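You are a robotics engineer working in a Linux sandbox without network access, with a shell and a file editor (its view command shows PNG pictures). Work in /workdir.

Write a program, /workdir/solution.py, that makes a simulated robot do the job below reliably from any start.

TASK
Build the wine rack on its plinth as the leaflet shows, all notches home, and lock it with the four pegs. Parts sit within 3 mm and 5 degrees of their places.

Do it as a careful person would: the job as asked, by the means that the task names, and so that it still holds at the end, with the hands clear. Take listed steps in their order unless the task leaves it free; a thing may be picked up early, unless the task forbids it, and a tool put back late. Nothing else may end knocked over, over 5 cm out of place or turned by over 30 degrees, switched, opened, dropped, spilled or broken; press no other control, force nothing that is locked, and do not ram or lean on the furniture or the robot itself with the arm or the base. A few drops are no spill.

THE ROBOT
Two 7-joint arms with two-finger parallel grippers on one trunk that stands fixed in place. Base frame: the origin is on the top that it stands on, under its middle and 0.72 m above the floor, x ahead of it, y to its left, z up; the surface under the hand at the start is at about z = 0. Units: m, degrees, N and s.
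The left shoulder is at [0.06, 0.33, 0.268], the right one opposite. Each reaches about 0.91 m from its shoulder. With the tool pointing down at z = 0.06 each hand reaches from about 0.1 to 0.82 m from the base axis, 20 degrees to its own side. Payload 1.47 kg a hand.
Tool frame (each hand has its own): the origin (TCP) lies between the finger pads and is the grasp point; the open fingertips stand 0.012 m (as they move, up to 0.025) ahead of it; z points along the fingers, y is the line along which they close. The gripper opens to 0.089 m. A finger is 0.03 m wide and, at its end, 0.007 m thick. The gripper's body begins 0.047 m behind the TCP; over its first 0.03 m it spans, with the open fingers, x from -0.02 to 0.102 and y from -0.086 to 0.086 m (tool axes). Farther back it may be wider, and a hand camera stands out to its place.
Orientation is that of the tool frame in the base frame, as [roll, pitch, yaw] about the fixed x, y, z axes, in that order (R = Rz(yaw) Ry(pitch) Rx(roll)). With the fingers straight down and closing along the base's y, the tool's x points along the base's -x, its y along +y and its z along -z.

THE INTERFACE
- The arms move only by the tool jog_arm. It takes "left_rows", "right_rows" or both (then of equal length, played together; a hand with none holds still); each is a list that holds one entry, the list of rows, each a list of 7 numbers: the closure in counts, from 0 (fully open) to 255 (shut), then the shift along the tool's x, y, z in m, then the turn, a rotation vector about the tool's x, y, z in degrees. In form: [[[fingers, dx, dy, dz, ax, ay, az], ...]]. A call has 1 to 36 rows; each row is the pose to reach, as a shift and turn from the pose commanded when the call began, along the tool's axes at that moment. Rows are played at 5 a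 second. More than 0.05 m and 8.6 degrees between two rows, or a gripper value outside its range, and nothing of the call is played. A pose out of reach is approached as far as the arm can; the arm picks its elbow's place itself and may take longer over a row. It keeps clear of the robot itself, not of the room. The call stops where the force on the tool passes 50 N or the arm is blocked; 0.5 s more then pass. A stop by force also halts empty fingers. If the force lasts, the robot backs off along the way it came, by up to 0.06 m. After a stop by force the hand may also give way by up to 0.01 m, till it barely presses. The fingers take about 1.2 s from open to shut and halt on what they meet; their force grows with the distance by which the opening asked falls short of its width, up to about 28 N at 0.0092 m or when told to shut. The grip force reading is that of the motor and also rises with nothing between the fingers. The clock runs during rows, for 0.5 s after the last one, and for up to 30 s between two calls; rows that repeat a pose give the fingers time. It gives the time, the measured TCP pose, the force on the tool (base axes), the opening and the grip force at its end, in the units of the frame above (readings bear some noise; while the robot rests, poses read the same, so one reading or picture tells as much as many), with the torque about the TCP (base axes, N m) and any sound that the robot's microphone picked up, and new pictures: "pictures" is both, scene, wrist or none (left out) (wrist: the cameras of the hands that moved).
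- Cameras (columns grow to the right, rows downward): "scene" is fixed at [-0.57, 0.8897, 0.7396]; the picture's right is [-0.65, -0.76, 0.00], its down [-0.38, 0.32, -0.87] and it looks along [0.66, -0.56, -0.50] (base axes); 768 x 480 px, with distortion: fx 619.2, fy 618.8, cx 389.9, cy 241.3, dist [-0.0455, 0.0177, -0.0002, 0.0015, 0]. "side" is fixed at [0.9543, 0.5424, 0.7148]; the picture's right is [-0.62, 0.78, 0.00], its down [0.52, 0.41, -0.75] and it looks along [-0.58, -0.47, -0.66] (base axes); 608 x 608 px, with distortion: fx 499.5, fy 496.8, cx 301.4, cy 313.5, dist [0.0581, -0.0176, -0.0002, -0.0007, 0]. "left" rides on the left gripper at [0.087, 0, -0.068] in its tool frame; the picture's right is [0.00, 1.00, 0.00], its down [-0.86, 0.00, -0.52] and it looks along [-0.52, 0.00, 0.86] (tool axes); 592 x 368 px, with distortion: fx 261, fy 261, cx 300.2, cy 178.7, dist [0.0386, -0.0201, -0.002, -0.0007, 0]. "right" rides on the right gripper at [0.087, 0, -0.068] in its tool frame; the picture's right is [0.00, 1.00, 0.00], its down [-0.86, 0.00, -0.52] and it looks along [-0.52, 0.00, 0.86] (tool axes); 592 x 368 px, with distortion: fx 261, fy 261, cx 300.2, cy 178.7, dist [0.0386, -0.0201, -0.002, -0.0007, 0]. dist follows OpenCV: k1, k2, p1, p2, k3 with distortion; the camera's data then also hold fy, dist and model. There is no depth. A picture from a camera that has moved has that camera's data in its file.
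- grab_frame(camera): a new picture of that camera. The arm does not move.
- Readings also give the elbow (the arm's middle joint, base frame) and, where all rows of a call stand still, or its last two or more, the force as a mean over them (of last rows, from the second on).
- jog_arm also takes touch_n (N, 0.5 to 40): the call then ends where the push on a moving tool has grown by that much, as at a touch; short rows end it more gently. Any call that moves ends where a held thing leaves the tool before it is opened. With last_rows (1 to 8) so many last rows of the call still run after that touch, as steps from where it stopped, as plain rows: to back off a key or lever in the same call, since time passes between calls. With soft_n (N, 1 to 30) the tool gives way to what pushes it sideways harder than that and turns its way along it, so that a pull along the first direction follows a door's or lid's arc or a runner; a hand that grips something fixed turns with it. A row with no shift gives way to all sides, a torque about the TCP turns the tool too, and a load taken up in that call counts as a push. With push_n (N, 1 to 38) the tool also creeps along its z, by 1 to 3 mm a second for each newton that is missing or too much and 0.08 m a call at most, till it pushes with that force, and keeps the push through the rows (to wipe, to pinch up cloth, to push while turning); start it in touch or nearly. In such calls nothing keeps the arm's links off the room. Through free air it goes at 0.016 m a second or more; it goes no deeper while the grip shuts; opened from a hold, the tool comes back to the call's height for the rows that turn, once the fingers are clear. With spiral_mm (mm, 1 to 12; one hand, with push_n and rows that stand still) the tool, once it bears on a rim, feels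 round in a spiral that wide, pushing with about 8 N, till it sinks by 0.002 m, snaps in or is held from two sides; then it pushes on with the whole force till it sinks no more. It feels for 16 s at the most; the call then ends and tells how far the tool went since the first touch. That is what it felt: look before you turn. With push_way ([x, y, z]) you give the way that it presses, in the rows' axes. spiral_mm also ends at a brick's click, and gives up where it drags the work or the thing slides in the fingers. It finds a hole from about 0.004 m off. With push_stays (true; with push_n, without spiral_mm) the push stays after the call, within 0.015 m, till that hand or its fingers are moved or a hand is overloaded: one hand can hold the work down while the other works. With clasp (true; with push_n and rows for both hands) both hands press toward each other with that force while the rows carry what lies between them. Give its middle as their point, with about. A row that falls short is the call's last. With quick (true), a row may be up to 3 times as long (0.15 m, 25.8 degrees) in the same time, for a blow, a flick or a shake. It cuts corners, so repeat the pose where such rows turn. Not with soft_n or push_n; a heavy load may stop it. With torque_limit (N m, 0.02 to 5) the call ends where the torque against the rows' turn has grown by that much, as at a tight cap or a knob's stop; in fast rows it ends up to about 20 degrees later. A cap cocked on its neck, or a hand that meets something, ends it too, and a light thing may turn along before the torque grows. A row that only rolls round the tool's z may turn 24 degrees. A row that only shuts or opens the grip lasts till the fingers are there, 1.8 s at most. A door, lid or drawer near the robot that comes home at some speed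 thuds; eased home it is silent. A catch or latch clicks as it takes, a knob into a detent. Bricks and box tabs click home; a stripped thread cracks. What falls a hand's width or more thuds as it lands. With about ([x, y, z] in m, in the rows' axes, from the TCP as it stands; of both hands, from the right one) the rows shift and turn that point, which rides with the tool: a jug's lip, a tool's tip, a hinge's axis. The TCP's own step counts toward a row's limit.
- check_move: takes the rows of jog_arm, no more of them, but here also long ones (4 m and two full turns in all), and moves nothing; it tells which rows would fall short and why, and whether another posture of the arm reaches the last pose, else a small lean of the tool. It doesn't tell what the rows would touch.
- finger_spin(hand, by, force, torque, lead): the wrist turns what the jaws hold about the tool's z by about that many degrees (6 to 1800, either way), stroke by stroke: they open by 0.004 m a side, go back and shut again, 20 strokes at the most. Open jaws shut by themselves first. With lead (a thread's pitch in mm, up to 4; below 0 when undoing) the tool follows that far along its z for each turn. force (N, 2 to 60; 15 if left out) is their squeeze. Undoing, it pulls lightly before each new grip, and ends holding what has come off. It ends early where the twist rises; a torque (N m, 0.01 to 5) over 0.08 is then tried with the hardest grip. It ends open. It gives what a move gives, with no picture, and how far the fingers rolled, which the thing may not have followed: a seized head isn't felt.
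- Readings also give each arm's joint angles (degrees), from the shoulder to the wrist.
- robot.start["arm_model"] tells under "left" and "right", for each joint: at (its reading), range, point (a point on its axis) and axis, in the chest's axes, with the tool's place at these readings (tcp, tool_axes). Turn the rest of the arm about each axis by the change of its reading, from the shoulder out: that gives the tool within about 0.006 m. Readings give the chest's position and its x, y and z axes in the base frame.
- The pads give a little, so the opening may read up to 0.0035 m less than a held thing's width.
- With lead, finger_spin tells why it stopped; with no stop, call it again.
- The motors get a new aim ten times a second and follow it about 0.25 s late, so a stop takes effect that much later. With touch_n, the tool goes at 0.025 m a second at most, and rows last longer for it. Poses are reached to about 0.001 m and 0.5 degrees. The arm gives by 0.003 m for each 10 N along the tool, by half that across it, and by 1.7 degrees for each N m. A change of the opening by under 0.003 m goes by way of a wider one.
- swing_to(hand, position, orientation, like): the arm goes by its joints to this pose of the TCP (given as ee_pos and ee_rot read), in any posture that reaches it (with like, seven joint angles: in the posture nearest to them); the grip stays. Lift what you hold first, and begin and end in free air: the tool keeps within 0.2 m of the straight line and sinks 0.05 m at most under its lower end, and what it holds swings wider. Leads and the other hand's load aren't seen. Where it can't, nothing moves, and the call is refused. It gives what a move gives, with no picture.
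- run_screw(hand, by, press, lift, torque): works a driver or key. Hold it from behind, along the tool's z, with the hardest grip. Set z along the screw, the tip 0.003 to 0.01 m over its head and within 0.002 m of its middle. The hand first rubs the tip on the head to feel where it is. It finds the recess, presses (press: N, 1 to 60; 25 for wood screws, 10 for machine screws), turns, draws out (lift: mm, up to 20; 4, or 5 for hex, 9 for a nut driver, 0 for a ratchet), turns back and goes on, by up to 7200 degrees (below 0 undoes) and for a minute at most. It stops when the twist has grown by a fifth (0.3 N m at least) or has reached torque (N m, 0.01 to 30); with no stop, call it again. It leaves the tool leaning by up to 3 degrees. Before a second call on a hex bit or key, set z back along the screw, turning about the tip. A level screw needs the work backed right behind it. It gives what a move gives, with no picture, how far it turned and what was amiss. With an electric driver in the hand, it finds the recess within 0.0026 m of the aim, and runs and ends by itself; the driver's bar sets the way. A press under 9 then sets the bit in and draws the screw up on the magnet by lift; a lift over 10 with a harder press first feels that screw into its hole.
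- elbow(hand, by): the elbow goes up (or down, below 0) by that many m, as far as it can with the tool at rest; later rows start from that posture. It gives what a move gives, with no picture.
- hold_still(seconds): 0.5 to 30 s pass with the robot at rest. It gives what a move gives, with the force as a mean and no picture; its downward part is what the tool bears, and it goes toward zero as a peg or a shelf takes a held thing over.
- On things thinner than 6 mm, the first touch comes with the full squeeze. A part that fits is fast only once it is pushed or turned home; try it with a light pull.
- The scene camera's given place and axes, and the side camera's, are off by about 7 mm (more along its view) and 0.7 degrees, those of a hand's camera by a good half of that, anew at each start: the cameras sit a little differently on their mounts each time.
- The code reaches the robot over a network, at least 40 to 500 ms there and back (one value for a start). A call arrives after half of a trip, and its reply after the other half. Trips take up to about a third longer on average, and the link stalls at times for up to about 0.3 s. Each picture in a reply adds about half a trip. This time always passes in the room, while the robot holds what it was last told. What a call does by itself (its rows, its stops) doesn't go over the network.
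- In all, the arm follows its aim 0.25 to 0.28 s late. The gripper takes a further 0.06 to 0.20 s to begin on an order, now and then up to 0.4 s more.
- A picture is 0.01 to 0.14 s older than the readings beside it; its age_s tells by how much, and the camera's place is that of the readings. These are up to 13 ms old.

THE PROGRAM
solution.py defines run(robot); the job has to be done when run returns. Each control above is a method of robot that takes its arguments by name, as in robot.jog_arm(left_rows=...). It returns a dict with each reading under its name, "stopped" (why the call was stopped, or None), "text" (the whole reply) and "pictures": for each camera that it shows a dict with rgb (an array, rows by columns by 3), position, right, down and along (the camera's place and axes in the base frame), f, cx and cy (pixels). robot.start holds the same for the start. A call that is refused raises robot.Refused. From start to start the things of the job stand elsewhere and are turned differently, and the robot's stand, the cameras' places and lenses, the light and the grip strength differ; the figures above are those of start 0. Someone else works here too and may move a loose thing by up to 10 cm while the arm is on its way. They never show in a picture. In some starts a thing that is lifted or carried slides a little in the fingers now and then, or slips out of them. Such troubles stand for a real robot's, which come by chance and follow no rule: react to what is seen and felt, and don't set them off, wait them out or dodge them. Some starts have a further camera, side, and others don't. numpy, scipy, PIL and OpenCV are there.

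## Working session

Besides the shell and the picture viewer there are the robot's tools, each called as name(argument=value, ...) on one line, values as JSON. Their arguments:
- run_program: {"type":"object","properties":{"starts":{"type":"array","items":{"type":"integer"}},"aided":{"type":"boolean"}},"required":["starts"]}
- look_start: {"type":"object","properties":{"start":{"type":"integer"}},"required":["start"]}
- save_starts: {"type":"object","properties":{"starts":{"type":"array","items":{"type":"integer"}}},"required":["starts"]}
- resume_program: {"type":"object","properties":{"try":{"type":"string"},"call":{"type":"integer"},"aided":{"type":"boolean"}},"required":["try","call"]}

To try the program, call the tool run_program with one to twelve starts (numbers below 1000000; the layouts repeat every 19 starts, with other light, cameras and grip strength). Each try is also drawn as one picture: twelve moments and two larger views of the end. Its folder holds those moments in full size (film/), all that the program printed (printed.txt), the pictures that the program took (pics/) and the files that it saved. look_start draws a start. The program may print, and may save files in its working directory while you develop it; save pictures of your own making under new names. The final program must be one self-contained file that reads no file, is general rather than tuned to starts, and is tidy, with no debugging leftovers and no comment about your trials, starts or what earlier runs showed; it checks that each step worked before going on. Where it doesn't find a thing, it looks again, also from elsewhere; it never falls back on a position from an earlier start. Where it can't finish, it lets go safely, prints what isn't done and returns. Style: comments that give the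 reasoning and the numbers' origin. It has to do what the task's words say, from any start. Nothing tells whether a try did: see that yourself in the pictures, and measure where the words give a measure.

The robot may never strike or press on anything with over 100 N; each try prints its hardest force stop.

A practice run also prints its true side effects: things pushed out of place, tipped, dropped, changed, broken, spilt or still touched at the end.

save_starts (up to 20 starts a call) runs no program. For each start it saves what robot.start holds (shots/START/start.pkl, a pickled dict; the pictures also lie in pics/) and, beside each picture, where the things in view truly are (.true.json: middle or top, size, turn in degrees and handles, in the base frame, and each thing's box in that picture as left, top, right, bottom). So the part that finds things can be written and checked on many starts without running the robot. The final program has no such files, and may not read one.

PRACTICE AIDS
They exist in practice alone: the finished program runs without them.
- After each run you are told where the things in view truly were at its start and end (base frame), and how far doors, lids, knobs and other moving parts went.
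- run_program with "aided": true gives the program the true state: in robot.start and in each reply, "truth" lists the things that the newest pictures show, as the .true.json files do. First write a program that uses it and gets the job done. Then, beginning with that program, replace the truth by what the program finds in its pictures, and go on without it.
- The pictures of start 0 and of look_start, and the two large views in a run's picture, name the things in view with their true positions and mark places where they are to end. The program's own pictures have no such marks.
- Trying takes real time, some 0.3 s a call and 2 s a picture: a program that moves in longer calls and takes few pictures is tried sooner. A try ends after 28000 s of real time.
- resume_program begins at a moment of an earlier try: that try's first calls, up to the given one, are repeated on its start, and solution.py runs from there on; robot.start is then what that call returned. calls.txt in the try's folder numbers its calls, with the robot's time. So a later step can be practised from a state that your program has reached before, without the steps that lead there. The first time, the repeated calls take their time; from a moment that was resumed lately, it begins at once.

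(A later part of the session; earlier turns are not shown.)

run_program(starts=[127,129,121,122,130,126,108,110,117,119,125,114], aided=true)

```text
start 127: the program ran to its end; ended at 1197 s after 726 calls; force stops 0; side effects: none; picture: runs/047_start127/film.png
truly, at the start (base frame, m): rack plinth middle [0.399, 0.133, 0.011], turned -89.0 degrees; notched runner middle [0.216, -0.165, 0.021], turned -90.0 degrees; notched runner middle [0.127, -0.154, 0.015], turned 118.0 degrees; scalloped rail middle [0.224, 0.54, 0.028], turned -90.0 degrees; scalloped rail middle [0.068, 0.603, 0.022], turned -102.0 degrees; side panel middle [0.469, -0.087, 0.059], turned 0.0 degrees; side panel middle [0.469, -0.139, 0.059], turned 0.0 degrees; scalloped rail middle [0.308, 0.54, 0.028], turned -90.0 degrees; scalloped rail middle [0.35, 0.54, 0.028], turned -90.0 degrees; side panel middle [0.469, -0.191, 0.059], turned 0.0 degrees; side panel middle [0.469, -0.243, 0.059], turned 0.0 degrees; scalloped rail middle [0.392, 0.54, 0.028], turned -90.0 degrees; scalloped rail middle [0.486, 0.512, 0.022], turned 93.0 degrees; dark top bar middle [0.3, -0.165, 0.023], turned -90.0 degrees; dark top bar middle [0.354, -0.337, 0.017], turned 179.0 degrees; locking peg middle [0.11, -0.02, 0.007], turned 121.0 degrees
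truly, at the end (base frame, m): rack plinth middle [0.399, 0.133, 0.011], turned -89.0 degrees; notched runner middle [0.398, 0.281, 0.028], turned 1.0 degrees; notched runner middle [0.402, -0.015, 0.028], turned -179.0 degrees; scalloped rail middle [0.465, 0.134, 0.26], turned 91.0 degrees; scalloped rail middle [0.335, 0.132, 0.26], turned -89.0 degrees; side panel middle [0.402, -0.015, 0.206], turned -179.0 degrees; side panel middle [0.398, 0.281, 0.206], turned 1.0 degrees; scalloped rail middle [0.335, 0.132, 0.152], turned 91.0 degrees; scalloped rail middle [0.465, 0.134, 0.152], turned 91.0 degrees; side panel middle [0.398, 0.281, 0.098], turned 1.0 degrees; side panel middle [0.402, -0.015, 0.098], turned -179.0 degrees; scalloped rail middle [0.335, 0.132, 0.044], turned 91.0 degrees; scalloped rail middle [0.465, 0.134, 0.044], turned -89.0 degrees; dark top bar middle [0.401, -0.015, 0.278], turned 1.0 degrees; dark top bar middle [0.397, 0.281, 0.278], turned -179.0 degrees; locking peg middle [0.462, 0.282, 0.282], turned -148.0 degrees
survey plinth (399.7 133.3 -0.8 | -0.02 -0.09 -89.25)
round0 plinth [399 133] (+1.0,+0.0) (+1.0,+0.0) (+1.0,+0.0) (+2.0,-0.5) (+2.0,-1.0) (+2.0,-1.0) (+2.5,-1.0)
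round1 plinth [399 133] (+1.0,+0.0) (+1.0,+0.0) (+1.0,+0.0) (+2.0,+0.0) (+1.5,-1.0) (+1.0,-1.0) (+1.0,-0.5)
round2 plinth [399 133] (+1.0,+0.0) (+1.0,+0.0) (+1.0,+0.0) (+1.0,+0.0) (+1.0,+0.0) (+1.0,+0.0) (+0.0,+0.0)
The rack is built and pegged.
18 1197.0 70

start 129: the program ran to its end; ended at 1056 s after 634 calls; force stops 0; side effects: none; picture: runs/047_start129/film.png
truly, at the start (base frame, m): rack plinth middle [0.508, -0.204, 0.011], turned -1.0 degrees; notched runner middle [0.058, -0.193, 0.015], turned 166.0 degrees; notched runner middle [0.324, -0.631, 0.015], turned -9.0 degrees; scalloped rail middle [0.224, 0.24, 0.028], turned -90.0 degrees; scalloped rail middle [0.266, 0.24, 0.028], turned -90.0 degrees; side panel middle [0.469, -0.387, 0.059], turned 0.0 degrees; side panel middle [0.469, -0.439, 0.059], turned 0.0 degrees; scalloped rail middle [0.308, 0.24, 0.028], turned -90.0 degrees; scalloped rail middle [0.35, 0.24, 0.028], turned -90.0 degrees; side panel middle [0.469, -0.491, 0.059], turned 0.0 degrees; side panel middle [0.469, -0.543, 0.059], turned 0.0 degrees; scalloped rail middle [0.392, 0.24, 0.028], turned -90.0 degrees; scalloped rail middle [0.475, 0.094, 0.022], turned -90.0 degrees; dark top bar middle [0.3, -0.465, 0.023], turned -90.0 degrees; dark top bar middle [0.281, -0.146, 0.017], turned -75.0 degrees; locking peg middle [0.132, -0.122, 0.007], turned -152.0 degrees
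truly, at the end (base frame, m): rack plinth middle [0.508, -0.204, 0.011], turned -1.0 degrees; notched runner middle [0.655, -0.206, 0.028], turned -91.0 degrees; notched runner middle [0.36, -0.201, 0.028], turned -91.0 degrees; scalloped rail middle [0.505, -0.269, 0.26], turned 179.0 degrees; scalloped rail middle [0.508, -0.139, 0.152], turned 179.0 degrees; side panel middle [0.359, -0.201, 0.098], turned 89.0 degrees; side panel middle [0.655, -0.207, 0.206], turned -91.0 degrees; scalloped rail middle [0.506, -0.269, 0.152], turned 179.0 degrees; scalloped rail middle [0.506, -0.269, 0.044], turned 179.0 degrees; side panel middle [0.359, -0.201, 0.206], turned 89.0 degrees; side panel middle [0.655, -0.207, 0.098], turned -91.0 degrees; scalloped rail middle [0.508, -0.139, 0.044], turned -1.0 degrees; scalloped rail middle [0.508, -0.139, 0.26], turned 179.0 degrees; dark top bar middle [0.358, -0.201, 0.278], turned 89.0 degrees; dark top bar middle [0.654, -0.207, 0.278], turned 89.0 degrees; locking peg middle [0.36, -0.136, 0.282], turned -46.0 degrees
survey plinth (508.1 -204.0 -0.5 | 0.06 0.08 -1.16)
Setback: no free way for the right arm
round0 plinth [ 508 -204] (-0.5,+0.5) (-1.0,+0.0) (-1.0,+0.0) (-1.0,+0.0) (-1.0,+0.0) (-1.5,+0.0) (-2.0,+0.0)
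The rack is built and pegged.
18 1055.9 80

start 121: the program ran to its end; ended at 1052 s after 706 calls; force stops 0; side effects: none; picture: runs/047_start121/film.png
truly, at the start (base frame, m): rack plinth middle [0.51, 0.142, 0.011], turned 92.0 degrees; notched runner middle [0.73, 0.455, 0.02], turned -177.0 degrees; notched runner middle [0.824, 0.255, 0.015], turned 121.0 degrees; scalloped rail middle [0.676, -0.24, 0.028], turned 90.0 degrees; scalloped rail middle [0.634, -0.24, 0.028], turned 90.0 degrees; side panel middle [0.431, 0.387, 0.059], turned 180.0 degrees; side panel middle [0.431, 0.439, 0.059], turned 180.0 degrees; scalloped rail middle [0.592, -0.24, 0.028], turned 90.0 degrees; scalloped rail middle [0.55, -0.24, 0.028], turned 90.0 degrees; side panel middle [0.431, 0.491, 0.059], turned 180.0 degrees; side panel middle [0.431, 0.543, 0.059], turned 180.0 degrees; scalloped rail middle [0.508, -0.24, 0.028], turned 90.0 degrees; scalloped rail middle [0.466, -0.24, 0.028], turned 90.0 degrees; dark top bar middle [0.6, 0.465, 0.023], turned 90.0 degrees; dark top bar middle [0.649, 0.633, 0.017], turned 177.0 degrees; locking peg middle [0.802, -0.203, 0.007], turned -134.0 degrees
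truly, at the end (base frame, m): rack plinth middle [0.51, 0.142, 0.011], turned 92.0 degrees; notched runner middle [0.505, 0.289, 0.028], turned -178.0 degrees; notched runner middle [0.515, -0.007, 0.028], turned 2.0 degrees; scalloped rail middle [0.575, 0.143, 0.152], turned -88.0 degrees; scalloped rail middle [0.575, 0.142, 0.26], turned -88.0 degrees; side panel middle [0.515, -0.008, 0.206], turned -178.0 degrees; side panel middle [0.516, -0.007, 0.098], turned -178.0 degrees; scalloped rail middle [0.445, 0.138, 0.26], turned -88.0 degrees; scalloped rail middle [0.445, 0.138, 0.152], turned -88.0 degrees; side panel middle [0.505, 0.288, 0.206], turned -178.0 degrees; side panel middle [0.505, 0.289, 0.098], turned -178.0 degrees; scalloped rail middle [0.445, 0.138, 0.044], turned -88.0 degrees; scalloped rail middle [0.575, 0.143, 0.044], turned -88.0 degrees; dark top bar middle [0.515, -0.007, 0.278], turned 2.0 degrees; dark top bar middle [0.504, 0.288, 0.278], turned -178.0 degrees; locking peg middle [0.45, -0.01, 0.282], turned 47.0 degrees
survey plinth (509.8 140.6 -0.5 | -0.05 0.03 92.06)
round0 plinth [510 142] (+0.0,-1.0) (+0.0,-1.5) (+0.5,-1.0) (+1.0,-1.5) (+1.0,-2.0) (+0.5,-1.5) (+0.5,-2.0)
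round1 plinth [510 142] (+0.0,-1.0) (+0.0,-1.5) (+0.5,-1.0) (+1.0,-1.5) (+0.5,-2.0) (+0.0,-1.5) (-0.5,-2.0)
round2 plinth [510 142] (+0.0,-1.0) (+0.0,-1.5) (+0.5,-1.0) (+0.0,-1.5) (+0.0,-2.0) (+0.0,-1.5) (-1.0,-2.0)
round3 plinth [510 142] (+0.0,-1.0) (+0.0,-1.5) (+0.5,-1.0) (+0.0,-1.5) (+0.0,-2.0) (+0.0,-2.0) (-1.0,-2.0)
round4 plinth [510 142] (+0.0,-1.0) (+0.0,-1.5) (+0.5,-1.0) (+0.0,-1.5) (+0.0,-2.0) (+0.0,-2.0) (-0.5,-1.5)
The rack is built and pegged.
18 1052.3 56

start 122: the program ran to its end; ended at 1161 s after 706 calls; force stops 0; side effects: none; picture: runs/047_start122/film.png
truly, at the start (base frame, m): rack plinth middle [0.544, 0.135, 0.011], turned 92.0 degrees; notched runner middle [0.842, 0.315, 0.015], turned 101.0 degrees; notched runner middle [0.741, 0.463, 0.015], turned 80.0 degrees; scalloped rail middle [0.814, -0.218, 0.022], turned 53.0 degrees; scalloped rail middle [0.634, -0.24, 0.028], turned 90.0 degrees; side panel middle [0.431, 0.387, 0.059], turned 180.0 degrees; side panel middle [0.431, 0.439, 0.059], turned 180.0 degrees; scalloped rail middle [0.592, -0.24, 0.028], turned 90.0 degrees; scalloped rail middle [0.55, -0.24, 0.028], turned 90.0 degrees; side panel middle [0.431, 0.491, 0.059], turned 180.0 degrees; side panel middle [0.431, 0.543, 0.059], turned 180.0 degrees; scalloped rail middle [0.508, -0.24, 0.028], turned 90.0 degrees; scalloped rail middle [0.466, -0.24, 0.028], turned 90.0 degrees; dark top bar middle [0.6, 0.465, 0.023], turned 90.0 degrees; dark top bar middle [0.376, 0.676, 0.017], turned 160.0 degrees; locking peg middle [0.787, 0.102, 0.007], turned -17.0 degrees
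truly, at the end (base frame, m): rack plinth middle [0.544, 0.135, 0.011], turned 92.0 degrees; notched runner middle [0.55, -0.013, 0.028], turned 2.0 degrees; notched runner middle [0.539, 0.283, 0.028], turned -178.0 degrees; scalloped rail middle [0.61, 0.136, 0.26], turned 92.0 degrees; scalloped rail middle [0.479, 0.132, 0.044], turned 92.0 degrees; side panel middle [0.539, 0.283, 0.098], turned -178.0 degrees; side panel middle [0.539, 0.282, 0.206], turned -178.0 degrees; scalloped rail middle [0.48, 0.132, 0.26], turned -88.0 degrees; scalloped rail middle [0.61, 0.137, 0.152], turned -88.0 degrees; side panel middle [0.55, -0.014, 0.206], turned -178.0 degrees; side panel middle [0.55, -0.013, 0.098], turned -178.0 degrees; scalloped rail middle [0.48, 0.132, 0.152], turned -88.0 degrees; scalloped rail middle [0.609, 0.137, 0.044], turned -88.0 degrees; dark top bar middle [0.54, 0.282, 0.278], turned -178.0 degrees; dark top bar middle [0.55, -0.014, 0.278], turned 2.0 degrees; locking peg middle [0.474, 0.28, 0.282], turned -44.0 degrees
survey plinth (544.6 134.5 -0.5 | -0.09 -0.00 92.02)
round0 plinth [544 135] (+0.5,+0.0) (+0.0,-0.5) (+0.5,+0.0) (+1.0,-0.5) (+0.5,-1.0) (+1.0,-1.0) (+1.0,-1.0)
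round1 plinth [544 135] (+0.5,+0.0) (+0.0,-0.5) (+0.5,+0.0) (+1.0,-0.5) (+0.5,-1.0) (+1.0,-1.0) (+1.0,-1.0)
round2 plinth [544 135] (+0.5,+0.0) (+0.0,-0.5) (+0.5,+0.0) (+1.0,-0.5) (+0.5,-1.0) (+1.0,-1.0) (+1.0,-1.0)
The rack is built and pegged.
18 1161.3 66

start 130: the program ran to its end; ended at 1332 s after 705 calls; force stops 0; side effects: none; picture: runs/047_start130/film.png
truly, at the start (base frame, m): rack plinth middle [0.536, 0.15, 0.011], turned 90.0 degrees; notched runner middle [0.761, 0.445, 0.019], turned -4.0 degrees; notched runner middle [0.711, 0.491, 0.02], turned 9.0 degrees; scalloped rail middle [0.676, -0.24, 0.028], turned 90.0 degrees; scalloped rail middle [0.634, -0.24, 0.028], turned 90.0 degrees; side panel middle [0.431, 0.387, 0.059], turned 180.0 degrees; side panel middle [0.431, 0.439, 0.059], turned 180.0 degrees; scalloped rail middle [0.592, -0.24, 0.028], turned 90.0 degrees; scalloped rail middle [0.55, -0.24, 0.028], turned 90.0 degrees; side panel middle [0.431, 0.491, 0.059], turned 180.0 degrees; side panel middle [0.431, 0.543, 0.059], turned 180.0 degrees; scalloped rail middle [0.508, -0.24, 0.028], turned 90.0 degrees; scalloped rail middle [0.801, -0.281, 0.022], turned -114.0 degrees; dark top bar middle [0.6, 0.465, 0.023], turned 90.0 degrees; dark top bar middle [0.804, 0.234, 0.017], turned -87.0 degrees; locking peg middle [0.851, 0.037, 0.007], turned -114.0 degrees
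truly, at the end (base frame, m): rack plinth middle [0.536, 0.15, 0.011], turned 90.0 degrees; notched runner middle [0.536, 0.001, 0.028], turned 0.0 degrees; notched runner middle [0.536, 0.297, 0.028], turned 0.0 degrees; scalloped rail middle [0.47, 0.149, 0.26], turned -90.0 degrees; scalloped rail middle [0.6, 0.149, 0.152], turned 90.0 degrees; side panel middle [0.535, 0.001, 0.098], turned -180.0 degrees; side panel middle [0.535, 0.297, 0.206], turned -180.0 degrees; scalloped rail middle [0.47, 0.149, 0.152], turned -90.0 degrees; scalloped rail middle [0.471, 0.149, 0.044], turned 90.0 degrees; side panel middle [0.535, 0.001, 0.206], turned -180.0 degrees; side panel middle [0.535, 0.297, 0.098], turned 0.0 degrees; scalloped rail middle [0.601, 0.149, 0.044], turned 90.0 degrees; scalloped rail middle [0.6, 0.149, 0.26], turned -90.0 degrees; dark top bar middle [0.535, 0.297, 0.278], turned 0.0 degrees; dark top bar middle [0.535, 0.001, 0.278], turned 0.0 degrees; locking peg middle [0.471, 0.297, 0.282], turned -135.0 degrees
survey plinth (535.4 149.2 -0.5 | -0.09 0.10 90.03)
Setback: the fingers did not get to the peg at (0.697, 0.278, 0.006): stopped in row 7 (left hand): the force on the tool changed by as much as was asked; the commanded pose now lies on the row's line, as far along as the tool got
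round0 plinth [536 150] (+0.0,-1.0) (+0.0,-1.0) (-1.0,-1.0) (-1.0,-1.0) (-1.0,-1.0) (-1.0,-1.0) (-1.0,-1.0)
The rack is built and pegged.
18 1331.6 72

start 126: the program ran to its end; ended at 1247 s after 830 calls; force stops 0; side effects: none; picture: runs/047_start126/film.png
truly, at the start (base frame, m): rack plinth middle [0.542, 0.134, 0.011], turned 88.0 degrees; notched runner middle [0.684, 0.465, 0.021], turned 90.0 degrees; notched runner middle [0.539, 0.622, 0.015], turned 24.0 degrees; scalloped rail middle [0.676, -0.24, 0.028], turned 90.0 degrees; scalloped rail middle [0.634, -0.24, 0.028], turned 90.0 degrees; side panel middle [0.431, 0.387, 0.059], turned 180.0 degrees; side panel middle [0.431, 0.439, 0.059], turned 180.0 degrees; scalloped rail middle [0.807, -0.045, 0.022], turned -84.0 degrees; scalloped rail middle [0.55, -0.24, 0.028], turned 90.0 degrees; side panel middle [0.431, 0.491, 0.059], turned 180.0 degrees; side panel middle [0.431, 0.543, 0.059], turned 180.0 degrees; scalloped rail middle [0.508, -0.24, 0.028], turned 90.0 degrees; scalloped rail middle [0.466, -0.24, 0.028], turned 90.0 degrees; dark top bar middle [0.6, 0.465, 0.023], turned 90.0 degrees; dark top bar middle [0.774, 0.488, 0.017], turned -76.0 degrees; locking peg middle [0.708, 0.166, 0.025], turned 73.0 degrees
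truly, at the end (base frame, m): rack plinth middle [0.542, 0.134, 0.011], turned 88.0 degrees; notched runner middle [0.548, 0.282, 0.028], turned -2.0 degrees; notched runner middle [0.537, -0.014, 0.028], turned -2.0 degrees; scalloped rail middle [0.607, 0.131, 0.152], turned -92.0 degrees; scalloped rail middle [0.476, 0.136, 0.26], turned -92.0 degrees; side panel middle [0.537, -0.014, 0.098], turned 178.0 degrees; side panel middle [0.536, -0.014, 0.206], turned 178.0 degrees; scalloped rail middle [0.606, 0.131, 0.26], turned -92.0 degrees; scalloped rail middle [0.477, 0.136, 0.152], turned 88.0 degrees; side panel middle [0.547, 0.281, 0.206], turned 178.0 degrees; side panel middle [0.548, 0.281, 0.098], turned 178.0 degrees; scalloped rail middle [0.478, 0.136, 0.044], turned 88.0 degrees; scalloped rail middle [0.607, 0.131, 0.044], turned -92.0 degrees; dark top bar middle [0.547, 0.282, 0.278], turned -2.0 degrees; dark top bar middle [0.536, -0.014, 0.278], turned -2.0 degrees; locking peg middle [0.601, -0.016, 0.282], turned -17.0 degrees
survey plinth (541.7 134.9 -0.4 | -0.04 -0.03 -92.15)
Setback: the side panel at (0.431, 0.439, 0.158) slipped out of the left hand
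Setback: the fingers did not get to the rail at (0.807, -0.044, 0.021): None
Setback: the peg at (0.354, 0.230, 0.057) slipped out of the right hand
round0 plinth [542 134] (+0.5,+0.0) (+0.5,-0.5) (+0.5,-1.0) (+0.0,-0.5) (-0.5,-1.0) (-1.0,-0.5) (-0.5,-0.5)
round1 plinth [542 134] (+0.5,+0.0) (+0.5,-0.5) (+0.5,-0.5) (+0.0,-0.5) (-0.5,-1.0) (-1.0,-0.5) (-0.5,-0.5)
round2 plinth [542 134] (+0.5,+0.0) (+0.5,-0.5) (+0.5,-0.5) (+0.0,-0.5) (-0.5,-1.0) (-1.0,-0.5) (-0.5,-0.5)
round3 plinth [542 134] (+0.5,+0.0) (+0.5,-0.5) (+0.5,-0.5) (+0.0,-0.5) (+0.0,-1.0) (+0.0,-0.5) (+0.5,-0.5)
round4 plinth [542 134] (+0.5,+0.0) (+0.5,-0.5) (+0.5,-0.5) (+0.0,-0.5) (-0.5,-0.5) (-1.0,-0.5) (-0.5,+0.0)
The rack is built and pegged.
18 1247.2 65

start 108: the program ran to its end; ended at 1224 s after 696 calls; force stops 0; side effects: none; picture: runs/047_start108/film.png
truly, at the start (base frame, m): rack plinth middle [0.399, 0.133, 0.011], turned -89.0 degrees; notched runner middle [0.216, -0.165, 0.021], turned -90.0 degrees; notched runner middle [0.127, -0.154, 0.015], turned 118.0 degrees; scalloped rail middle [0.224, 0.54, 0.028], turned -90.0 degrees; scalloped rail middle [0.068, 0.603, 0.022], turned -102.0 degrees; side panel middle [0.469, -0.087, 0.059], turned 0.0 degrees; side panel middle [0.469, -0.139, 0.059], turned 0.0 degrees; scalloped rail middle [0.308, 0.54, 0.028], turned -90.0 degrees; scalloped rail middle [0.35, 0.54, 0.028], turned -90.0 degrees; side panel middle [0.469, -0.191, 0.059], turned 0.0 degrees; side panel middle [0.469, -0.243, 0.059], turned 0.0 degrees; scalloped rail middle [0.392, 0.54, 0.028], turned -90.0 degrees; scalloped rail middle [0.486, 0.512, 0.022], turned 93.0 degrees; dark top bar middle [0.3, -0.165, 0.023], turned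 -90.0 degrees; dark top bar middle [0.354, -0.337, 0.017], turned 179.0 degrees; locking peg middle [0.11, -0.02, 0.007], turned 121.0 degrees
truly, at the end (base frame, m): rack plinth middle [0.399, 0.133, 0.011], turned -89.0 degrees; notched runner middle [0.397, 0.281, 0.028], turned 1.0 degrees; notched runner middle [0.402, -0.015, 0.028], turned -179.0 degrees; scalloped rail middle [0.465, 0.134, 0.26], turned 91.0 degrees; scalloped rail middle [0.335, 0.132, 0.26], turned 91.0 degrees; side panel middle [0.398, 0.281, 0.206], turned -179.0 degrees; side panel middle [0.398, 0.281, 0.098], turned 1.0 degrees; scalloped rail middle [0.335, 0.132, 0.152], turned -89.0 degrees; scalloped rail middle [0.465, 0.134, 0.152], turned -89.0 degrees; side panel middle [0.402, -0.015, 0.206], turned -179.0 degrees; side panel middle [0.402, -0.014, 0.098], turned 1.0 degrees; scalloped rail middle [0.335, 0.132, 0.044], turned 91.0 degrees; scalloped rail middle [0.465, 0.135, 0.044], turned -89.0 degrees; dark top bar middle [0.402, -0.015, 0.278], turned 1.0 degrees; dark top bar middle [0.398, 0.281, 0.278], turned -179.0 degrees; locking peg middle [0.463, 0.282, 0.282], turned -133.0 degrees
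survey plinth (400.1 133.2 -0.7 | -0.04 -0.07 -89.26)
round0 plinth [399 133] (+0.5,+0.0) (+1.0,+0.5) (+1.5,+0.5) (+1.0,+0.5) (+1.5,+0.0) (+2.0,+0.0) (+2.0,+0.0)
round1 plinth [399 133] (+0.5,+0.0) (+1.0,+0.5) (+1.0,+0.5) (+1.0,+0.0) (+1.0,+0.0) (+1.0,+0.0) (+1.0,+0.0)
The rack is built and pegged.
18 1223.9 65

start 110: the program ran to its end; ended at 1357 s after 745 calls; force stops 0; side effects: none; picture: runs/047_start110/film.png
truly, at the start (base frame, m): rack plinth middle [0.508, -0.204, 0.011], turned -1.0 degrees; notched runner middle [0.058, -0.193, 0.015], turned 166.0 degrees; notched runner middle [0.325, -0.63, 0.015], turned -9.0 degrees; scalloped rail middle [0.224, 0.24, 0.028], turned -90.0 degrees; scalloped rail middle [0.266, 0.24, 0.028], turned -90.0 degrees; side panel middle [0.469, -0.387, 0.059], turned 0.0 degrees; side panel middle [0.469, -0.439, 0.059], turned 0.0 degrees; scalloped rail middle [0.308, 0.24, 0.028], turned -90.0 degrees; scalloped rail middle [0.35, 0.24, 0.028], turned -90.0 degrees; side panel middle [0.469, -0.491, 0.059], turned 0.0 degrees; side panel middle [0.469, -0.543, 0.059], turned 0.0 degrees; scalloped rail middle [0.392, 0.24, 0.028], turned -90.0 degrees; scalloped rail middle [0.475, 0.094, 0.022], turned -90.0 degrees; dark top bar middle [0.3, -0.465, 0.023], turned -90.0 degrees; dark top bar middle [0.281, -0.146, 0.017], turned -75.0 degrees; locking peg middle [0.132, -0.122, 0.007], turned -152.0 degrees
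truly, at the end (base frame, m): rack plinth middle [0.508, -0.204, 0.011], turned -1.0 degrees; notched runner middle [0.656, -0.206, 0.028], turned -91.0 degrees; notched runner middle [0.36, -0.2, 0.028], turned -91.0 degrees; scalloped rail middle [0.506, -0.268, 0.26], turned 179.0 degrees; scalloped rail middle [0.509, -0.138, 0.152], turned 179.0 degrees; side panel middle [0.655, -0.206, 0.206], turned 89.0 degrees; side panel middle [0.359, -0.2, 0.098], turned 89.0 degrees; scalloped rail middle [0.506, -0.268, 0.152], turned 179.0 degrees; scalloped rail middle [0.509, -0.138, 0.044], turned 179.0 degrees; side panel middle [0.359, -0.2, 0.206], turned 89.0 degrees; side panel middle [0.656, -0.205, 0.098], turned -91.0 degrees; scalloped rail middle [0.506, -0.268, 0.044], turned -1.0 degrees; scalloped rail middle [0.509, -0.138, 0.26], turned 179.0 degrees; dark top bar middle [0.36, -0.201, 0.278], turned 89.0 degrees; dark top bar middle [0.656, -0.206, 0.278], turned 89.0 degrees; locking peg middle [0.361, -0.136, 0.282], turned -46.0 degrees
survey plinth (509.2 -203.4 -0.5 | 0.12 0.04 -1.10)
Setback: no free way for the right arm
Setback: the runner at (0.057, -0.192, 0.056) slipped out of the right hand
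round0 plinth [ 508 -204] (+0.0,+1.0) (-0.5,+1.0) (-0.5,+1.5) (-0.5,+2.0) (-1.0,+2.5) (-0.5,+2.0) (-1.0,+3.0)
round1 plinth [ 508 -204] (+0.0,+1.0) (-0.5,+1.0) (-0.5,+1.5) (-0.5,+1.0) (-1.0,+1.5) (-0.5,+1.0) (-1.0,+1.5)
round2 plinth [ 508 -204] (+0.0,+1.0) (-0.5,+1.0) (-0.5,+1.5) (-0.5,+1.0) (-1.0,+1.0) (-0.5,+1.0) (+0.0,+0.5)
The rack is built and pegged.
18 1356.6 96

start 117: the program ran to its end; ended at 1175 s after 638 calls; force stops 0; side effects: none; picture: runs/047_start117/film.png
truly, at the start (base frame, m): rack plinth middle [0.468, 0.179, 0.011], turned -164.0 degrees; notched runner middle [0.122, -0.039, 0.015], turned 97.0 degrees; notched runner middle [0.358, -0.383, 0.015], turned 47.0 degrees; scalloped rail middle [0.224, 0.54, 0.028], turned -90.0 degrees; scalloped rail middle [0.266, 0.54, 0.028], turned -90.0 degrees; side panel middle [0.469, -0.087, 0.059], turned 0.0 degrees; side panel middle [0.469, -0.139, 0.059], turned 0.0 degrees; scalloped rail middle [0.308, 0.54, 0.028], turned -90.0 degrees; scalloped rail middle [0.124, 0.605, 0.022], turned -82.0 degrees; side panel middle [0.469, -0.191, 0.059], turned 0.0 degrees; side panel middle [0.469, -0.243, 0.059], turned 0.0 degrees; scalloped rail middle [0.392, 0.54, 0.028], turned -90.0 degrees; scalloped rail middle [0.434, 0.54, 0.028], turned -90.0 degrees; dark top bar middle [0.3, -0.165, 0.023], turned -90.0 degrees; dark top bar middle [0.342, -0.165, 0.023], turned -90.0 degrees; locking peg middle [0.344, -0.014, 0.007], turned -6.0 degrees
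truly, at the end (base frame, m): rack plinth middle [0.468, 0.179, 0.011], turned -164.0 degrees; notched runner middle [0.611, 0.22, 0.028], turned 106.0 degrees; notched runner middle [0.326, 0.138, 0.028], turned 106.0 degrees; scalloped rail middle [0.487, 0.116, 0.26], turned 16.0 degrees; scalloped rail middle [0.487, 0.116, 0.152], turned 16.0 degrees; side panel middle [0.611, 0.22, 0.098], turned 106.0 degrees; side panel middle [0.327, 0.137, 0.206], turned -74.0 degrees; scalloped rail middle [0.451, 0.241, 0.152], turned -164.0 degrees; scalloped rail middle [0.451, 0.241, 0.26], turned -164.0 degrees; side panel middle [0.611, 0.22, 0.206], turned 106.0 degrees; side panel middle [0.327, 0.138, 0.098], turned -74.0 degrees; scalloped rail middle [0.451, 0.241, 0.044], turned 16.0 degrees; scalloped rail middle [0.487, 0.116, 0.044], turned -164.0 degrees; dark top bar middle [0.611, 0.219, 0.278], turned 106.0 degrees; dark top bar middle [0.326, 0.138, 0.278], turned -74.0 degrees; locking peg middle [0.593, 0.282, 0.282], turned -26.0 degrees
survey plinth (468.7 178.9 -0.7 | -0.02 0.10 16.02)
round0 plinth [468 179] (+0.5,+0.0) (+1.0,-0.5) (+1.0,-0.5) (+1.0,-0.5) (+1.0,-0.5) -- (+1.5,-0.5)
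round1 plinth [468 179] (+0.5,+0.0) (+1.0,-0.5) (+1.0,+0.0) (+1.0,-0.5) (+1.0,-0.5) -- (+0.5,-0.5)
The rack is built and pegged.
18 1174.5 51

start 119: the program ran to its end; ended at 1387 s after 869 calls; force stops 0; side effects: none; picture: runs/047_start119/film.png
truly, at the start (base frame, m): rack plinth middle [0.363, 0.14, 0.011], turned -90.0 degrees; notched runner middle [0.566, -0.305, 0.015], turned -177.0 degrees; notched runner middle [0.258, -0.165, 0.021], turned -90.0 degrees; scalloped rail middle [0.224, 0.54, 0.028], turned -90.0 degrees; scalloped rail middle [0.266, 0.54, 0.028], turned -90.0 degrees; side panel middle [0.469, -0.087, 0.059], turned 0.0 degrees; side panel middle [0.469, -0.139, 0.059], turned 0.0 degrees; scalloped rail middle [0.308, 0.54, 0.028], turned -90.0 degrees; scalloped rail middle [0.35, 0.54, 0.028], turned -90.0 degrees; side panel middle [0.469, -0.191, 0.059], turned 0.0 degrees; side panel middle [0.469, -0.243, 0.059], turned 0.0 degrees; scalloped rail middle [0.392, 0.54, 0.028], turned -90.0 degrees; scalloped rail middle [0.434, 0.54, 0.028], turned -90.0 degrees; dark top bar middle [0.3, -0.165, 0.023], turned -90.0 degrees; dark top bar middle [0.123, -0.085, 0.017], turned 96.0 degrees; locking peg middle [0.015, 0.443, 0.007], turned 50.0 degrees
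truly, at the end (base frame, m): rack plinth middle [0.363, 0.14, 0.011], turned -90.0 degrees; notched runner middle [0.364, 0.288, 0.028], turned 180.0 degrees; notched runner middle [0.361, -0.008, 0.028], turned 180.0 degrees; scalloped rail middle [0.428, 0.138, 0.26], turned 89.0 degrees; scalloped rail middle [0.298, 0.14, 0.26], turned 89.0 degrees; side panel middle [0.361, -0.009, 0.098], turned -1.0 degrees; side panel middle [0.364, 0.287, 0.098], turned -1.0 degrees; scalloped rail middle [0.297, 0.14, 0.152], turned 89.0 degrees; scalloped rail middle [0.427, 0.138, 0.152], turned 89.0 degrees; side panel middle [0.361, -0.009, 0.206], turned 179.0 degrees; side panel middle [0.364, 0.287, 0.206], turned -1.0 degrees; scalloped rail middle [0.428, 0.139, 0.044], turned 89.0 degrees; scalloped rail middle [0.298, 0.14, 0.044], turned 89.0 degrees; dark top bar middle [0.361, -0.009, 0.278], turned -1.0 degrees; dark top bar middle [0.364, 0.287, 0.278], turned 179.0 degrees; locking peg middle [0.427, -0.01, 0.282], turned -13.0 degrees
survey plinth (362.2 139.2 -0.5 | 0.00 -0.13 -90.38)
Setback: the rail at (0.350, 0.540, 0.098) slipped out of the left hand
Setback: the peg at (0.066, 0.214, 0.010) is not where it was
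Setback: the peg does not go in
Setback: not found: plinth
round0 plinth [363 140] (-0.5,+0.0) (+0.0,-0.5) (-0.5,-1.0) -- (-1.0,-1.0) -- (-1.5,-1.0)
round1 plinth [363 140] (-0.5,+0.0) (+0.0,-0.5) (-0.5,-1.0) -- (-0.5,-1.0) -- (-0.5,-1.0)
The rack is built and pegged.
18 1387.0 842

start 125: the program ran to its end; ended at 1062 s after 688 calls; force stops 0; side effects: none; picture: runs/047_start125/film.png
truly, at the start (base frame, m): rack plinth middle [0.427, 0.157, 0.011], turned 6.0 degrees; notched runner middle [0.684, 0.465, 0.021], turned 90.0 degrees; notched runner middle [0.642, 0.465, 0.021], turned 90.0 degrees; scalloped rail middle [0.676, -0.24, 0.028], turned 90.0 degrees; scalloped rail middle [0.634, -0.24, 0.028], turned 90.0 degrees; side panel middle [0.431, 0.387, 0.059], turned 180.0 degrees; side panel middle [0.431, 0.439, 0.059], turned 180.0 degrees; scalloped rail middle [0.854, -0.196, 0.022], turned -84.0 degrees; scalloped rail middle [0.55, -0.24, 0.028], turned 90.0 degrees; side panel middle [0.431, 0.491, 0.059], turned 180.0 degrees; side panel middle [0.431, 0.543, 0.059], turned 180.0 degrees; scalloped rail middle [0.413, -0.303, 0.022], turned 96.0 degrees; scalloped rail middle [0.466, -0.24, 0.028], turned 90.0 degrees; dark top bar middle [0.776, 0.265, 0.017], turned 84.0 degrees; dark top bar middle [0.422, 0.645, 0.017], turned 138.0 degrees; locking peg middle [0.715, 0.122, 0.007], turned 17.0 degrees
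truly, at the end (base frame, m): rack plinth middle [0.427, 0.157, 0.011], turned 6.0 degrees; notched runner middle [0.28, 0.141, 0.028], turned -84.0 degrees; notched runner middle [0.575, 0.172, 0.028], turned 96.0 degrees; scalloped rail middle [0.421, 0.222, 0.152], turned -174.0 degrees; scalloped rail middle [0.435, 0.093, 0.26], turned 6.0 degrees; side panel middle [0.281, 0.141, 0.098], turned 96.0 degrees; side panel middle [0.281, 0.141, 0.206], turned -84.0 degrees; scalloped rail middle [0.421, 0.222, 0.26], turned 6.0 degrees; scalloped rail middle [0.435, 0.092, 0.152], turned 6.0 degrees; side panel middle [0.575, 0.173, 0.206], turned -84.0 degrees; side panel middle [0.575, 0.172, 0.098], turned 96.0 degrees; scalloped rail middle [0.421, 0.221, 0.044], turned 6.0 degrees; scalloped rail middle [0.435, 0.092, 0.044], turned -174.0 degrees; dark top bar middle [0.28, 0.142, 0.278], turned 96.0 degrees; dark top bar middle [0.575, 0.173, 0.278], turned 96.0 degrees; locking peg middle [0.288, 0.078, 0.282], turned -97.0 degrees
survey plinth (427.3 157.6 -0.5 | 0.01 0.02 -173.94)
round0 plinth [427 157] (+0.5,-0.5) (+1.0,-0.5) (+1.0,-0.5) (+1.0,+0.0) (+1.0,+0.0) (+1.5,+0.5) (+1.5,+0.0)
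round1 plinth [427 157] (+0.5,-0.5) (+1.0,-0.5) (+1.0,-0.5) (+1.0,+0.0) (+1.0,+0.0) (+1.5,+0.0) (+1.0,+0.0)
round2 plinth [427 157] (+0.5,-0.5) (+1.0,-0.5) (+1.0,-0.5) (+1.0,+0.0) (+1.0,+0.0) (+1.0,+0.5) (+0.5,+0.5)
The rack is built and pegged.
18 1061.8 58

start 114: the program ran to its end; ended at 1156 s after 735 calls; force stops 0; side effects: none; picture: runs/047_start114/film.png
truly, at the start (base frame, m): rack plinth middle [0.38, -0.03, 0.011], turned -90.0 degrees; notched runner middle [0.057, -0.163, 0.015], turned -91.0 degrees; notched runner middle [0.332, -0.564, 0.015], turned 158.0 degrees; scalloped rail middle [0.18, 0.304, 0.022], turned -89.0 degrees; scalloped rail middle [0.266, 0.34, 0.028], turned -90.0 degrees; side panel middle [0.469, -0.287, 0.059], turned 0.0 degrees; side panel middle [0.469, -0.339, 0.059], turned 0.0 degrees; scalloped rail middle [0.308, 0.34, 0.028], turned -90.0 degrees; scalloped rail middle [0.35, 0.34, 0.028], turned -90.0 degrees; side panel middle [0.469, -0.391, 0.059], turned 0.0 degrees; side panel middle [0.469, -0.443, 0.059], turned 0.0 degrees; scalloped rail middle [0.392, 0.34, 0.028], turned -90.0 degrees; scalloped rail middle [0.434, 0.34, 0.028], turned -90.0 degrees; dark top bar middle [0.3, -0.365, 0.023], turned -90.0 degrees; dark top bar middle [0.342, -0.365, 0.023], turned -90.0 degrees; locking peg middle [0.089, 0.177, 0.007], turned 160.0 degrees
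truly, at the end (base frame, m): rack plinth middle [0.38, -0.03, 0.011], turned -90.0 degrees; notched runner middle [0.381, -0.178, 0.028], turned -180.0 degrees; notched runner middle [0.379, 0.118, 0.028], turned 0.0 degrees; scalloped rail middle [0.315, -0.029, 0.26], turned -90.0 degrees; scalloped rail middle [0.315, -0.03, 0.152], turned -90.0 degrees; side panel middle [0.38, 0.119, 0.206], turned -180.0 degrees; side panel middle [0.381, -0.177, 0.206], turned 0.0 degrees; scalloped rail middle [0.445, -0.029, 0.152], turned 90.0 degrees; scalloped rail middle [0.445, -0.029, 0.044], turned 90.0 degrees; side panel middle [0.379, 0.118, 0.098], turned 0.0 degrees; side panel middle [0.381, -0.177, 0.098], turned 0.0 degrees; scalloped rail middle [0.315, -0.03, 0.044], turned -90.0 degrees; scalloped rail middle [0.445, -0.029, 0.26], turned -90.0 degrees; dark top bar middle [0.38, -0.177, 0.278], turned -180.0 degrees; dark top bar middle [0.379, 0.119, 0.278], turned 0.0 degrees; locking peg middle [0.445, -0.177, 0.282], turned -165.0 degrees
survey plinth (379.6 -29.8 -0.4 | -0.00 -0.04 -89.75)
Setback: the runner at (0.057, -0.150, 0.049) slipped out of the left hand
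Setback: no free way for the right arm
round0 plinth [380 -30] (+0.0,+0.0) (+0.0,+0.5) (+0.0,+0.5) (+0.0,+1.0) (+0.5,+1.0) (+0.0,+1.0) (+0.0,+1.0)
round1 plinth [380 -30] (+0.0,+0.0) (+0.0,+0.5) (+0.0,+0.5) (+0.0,+1.0) (+0.5,+1.0) (+0.0,+1.0) (-0.5,+1.0)
round2 plinth [380 -30] (+0.0,+0.0) (+0.0,+0.5) (+0.0,+0.5) (+0.0,+0.5) (+0.5,+1.0) (+0.0,+1.0) (-0.5,+1.0)
The rack is built and pegged.
18 1156.0 75
```

```bash
cd /workdir; ls; ls runs | tail -15; cat runs/047_start119/printed.txt | tail -50; ls runs/047_start119; wc -l src/*
```

```text
__pycache__
dev
dumptruth.py
pics
runs
shots
solution.py
src
src_018
src_022
src_027
src_028
src_029
src_038
src_044
src_046
start0
v
046_start128
046_start129
046_start130
047_start108
047_start110
047_start114
047_start117
047_start119
047_start121
047_start122
047_start125
047_start126
047_start127
047_start129
047_start130
survey plinth (362.2 139.2 -0.5 | 0.00 -0.13 -90.38)
Setback: the rail at (0.350, 0.540, 0.098) slipped out of the left hand
Setback: the peg at (0.066, 0.214, 0.010) is not where it was
Setback: the peg does not go in
Setback: not found: plinth
round0 plinth [363 140] (-0.5,+0.0) (+0.0,-0.5) (-0.5,-1.0) -- (-1.0,-1.0) -- (-1.5,-1.0)
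round1 plinth [363 140] (-0.5,+0.0) (+0.0,-0.5) (-0.5,-1.0) -- (-0.5,-1.0) -- (-0.5,-1.0)
The rack is built and pegged.
18 1387.0 842
calls.txt
cp
film
film.png
log.txt
pics
printed.txt
solution.py
start.pkl
true_round0.pkl
true_round1.pkl
views
   106 src/10_math.py
    92 src/20_kin.py
   240 src/30_shapes.py
   428 src/40_motion.py
   342 src/50_sight.py
   210 src/55_find.py
   273 src/60_watch.py
   187 src/65_search.py
   407 src/70_plan.py
   303 src/80_work.py
   252 src/85_build.py
    12 src/90_run.py
  2852 total
```

```bash
cd /workdir; cat dev/final.py
```

```text
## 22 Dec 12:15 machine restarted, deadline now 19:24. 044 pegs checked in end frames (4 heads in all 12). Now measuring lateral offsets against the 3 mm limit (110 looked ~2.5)
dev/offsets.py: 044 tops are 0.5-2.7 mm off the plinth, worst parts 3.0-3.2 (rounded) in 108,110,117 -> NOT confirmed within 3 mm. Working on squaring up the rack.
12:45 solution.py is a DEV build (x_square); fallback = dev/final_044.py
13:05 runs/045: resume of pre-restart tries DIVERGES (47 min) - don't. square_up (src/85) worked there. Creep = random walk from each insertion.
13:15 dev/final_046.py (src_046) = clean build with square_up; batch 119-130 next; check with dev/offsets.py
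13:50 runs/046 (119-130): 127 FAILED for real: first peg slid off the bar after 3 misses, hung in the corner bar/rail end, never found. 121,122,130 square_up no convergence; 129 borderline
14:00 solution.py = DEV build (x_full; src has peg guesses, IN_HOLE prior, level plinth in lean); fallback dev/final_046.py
# builds the clean solution.py from src (drops the notes)
import glob,re,ast
s=''.join(open(f).read() for f in sorted(glob.glob('/workdir/src/*.py')))
s=re.sub(r'    def note\(self, \*what\):\n        pass\n\n','',s)
s=re.sub(r'    def log\(self, tag.*\n.*\n\n','',s)
s=re.sub(r'(?m)^ *self\.(note|log)\(.*\n','',s)
t=ast.parse(s)
for f in ast.walk(t):
    if isinstance(f,ast.FunctionDef):
        st={n.id for n in ast.walk(f) if isinstance(n,ast.Name) and isinstance(n.ctx,ast.Store)}|{a.arg for a in f.args.args}
        ld={n.id for n in ast.walk(f) if isinstance(n,ast.Name) and isinstance(n.ctx,ast.Load)}
        if st-ld-{'_','self'}: print('unused in',f.name,st-ld-{'_','self'})
names=[n.name for n in ast.walk(t) if isinstance(n,(ast.FunctionDef,ast.ClassDef))]+[x.id for n in t.body if isinstance(n,ast.Assign) for x in ast.walk(n) if isinstance(x,ast.Name) and isinstance(x.ctx,ast.Store)]
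for n in set(names):
    if len(re.findall(r'\b%s\b'%n,s))<2 and not n.startswith('__'): print('never used',n)
open('/workdir/solution.py','w').write(s); print(s.count('\n'),'lines; longest',max(map(len,s.split('\n'))))
```

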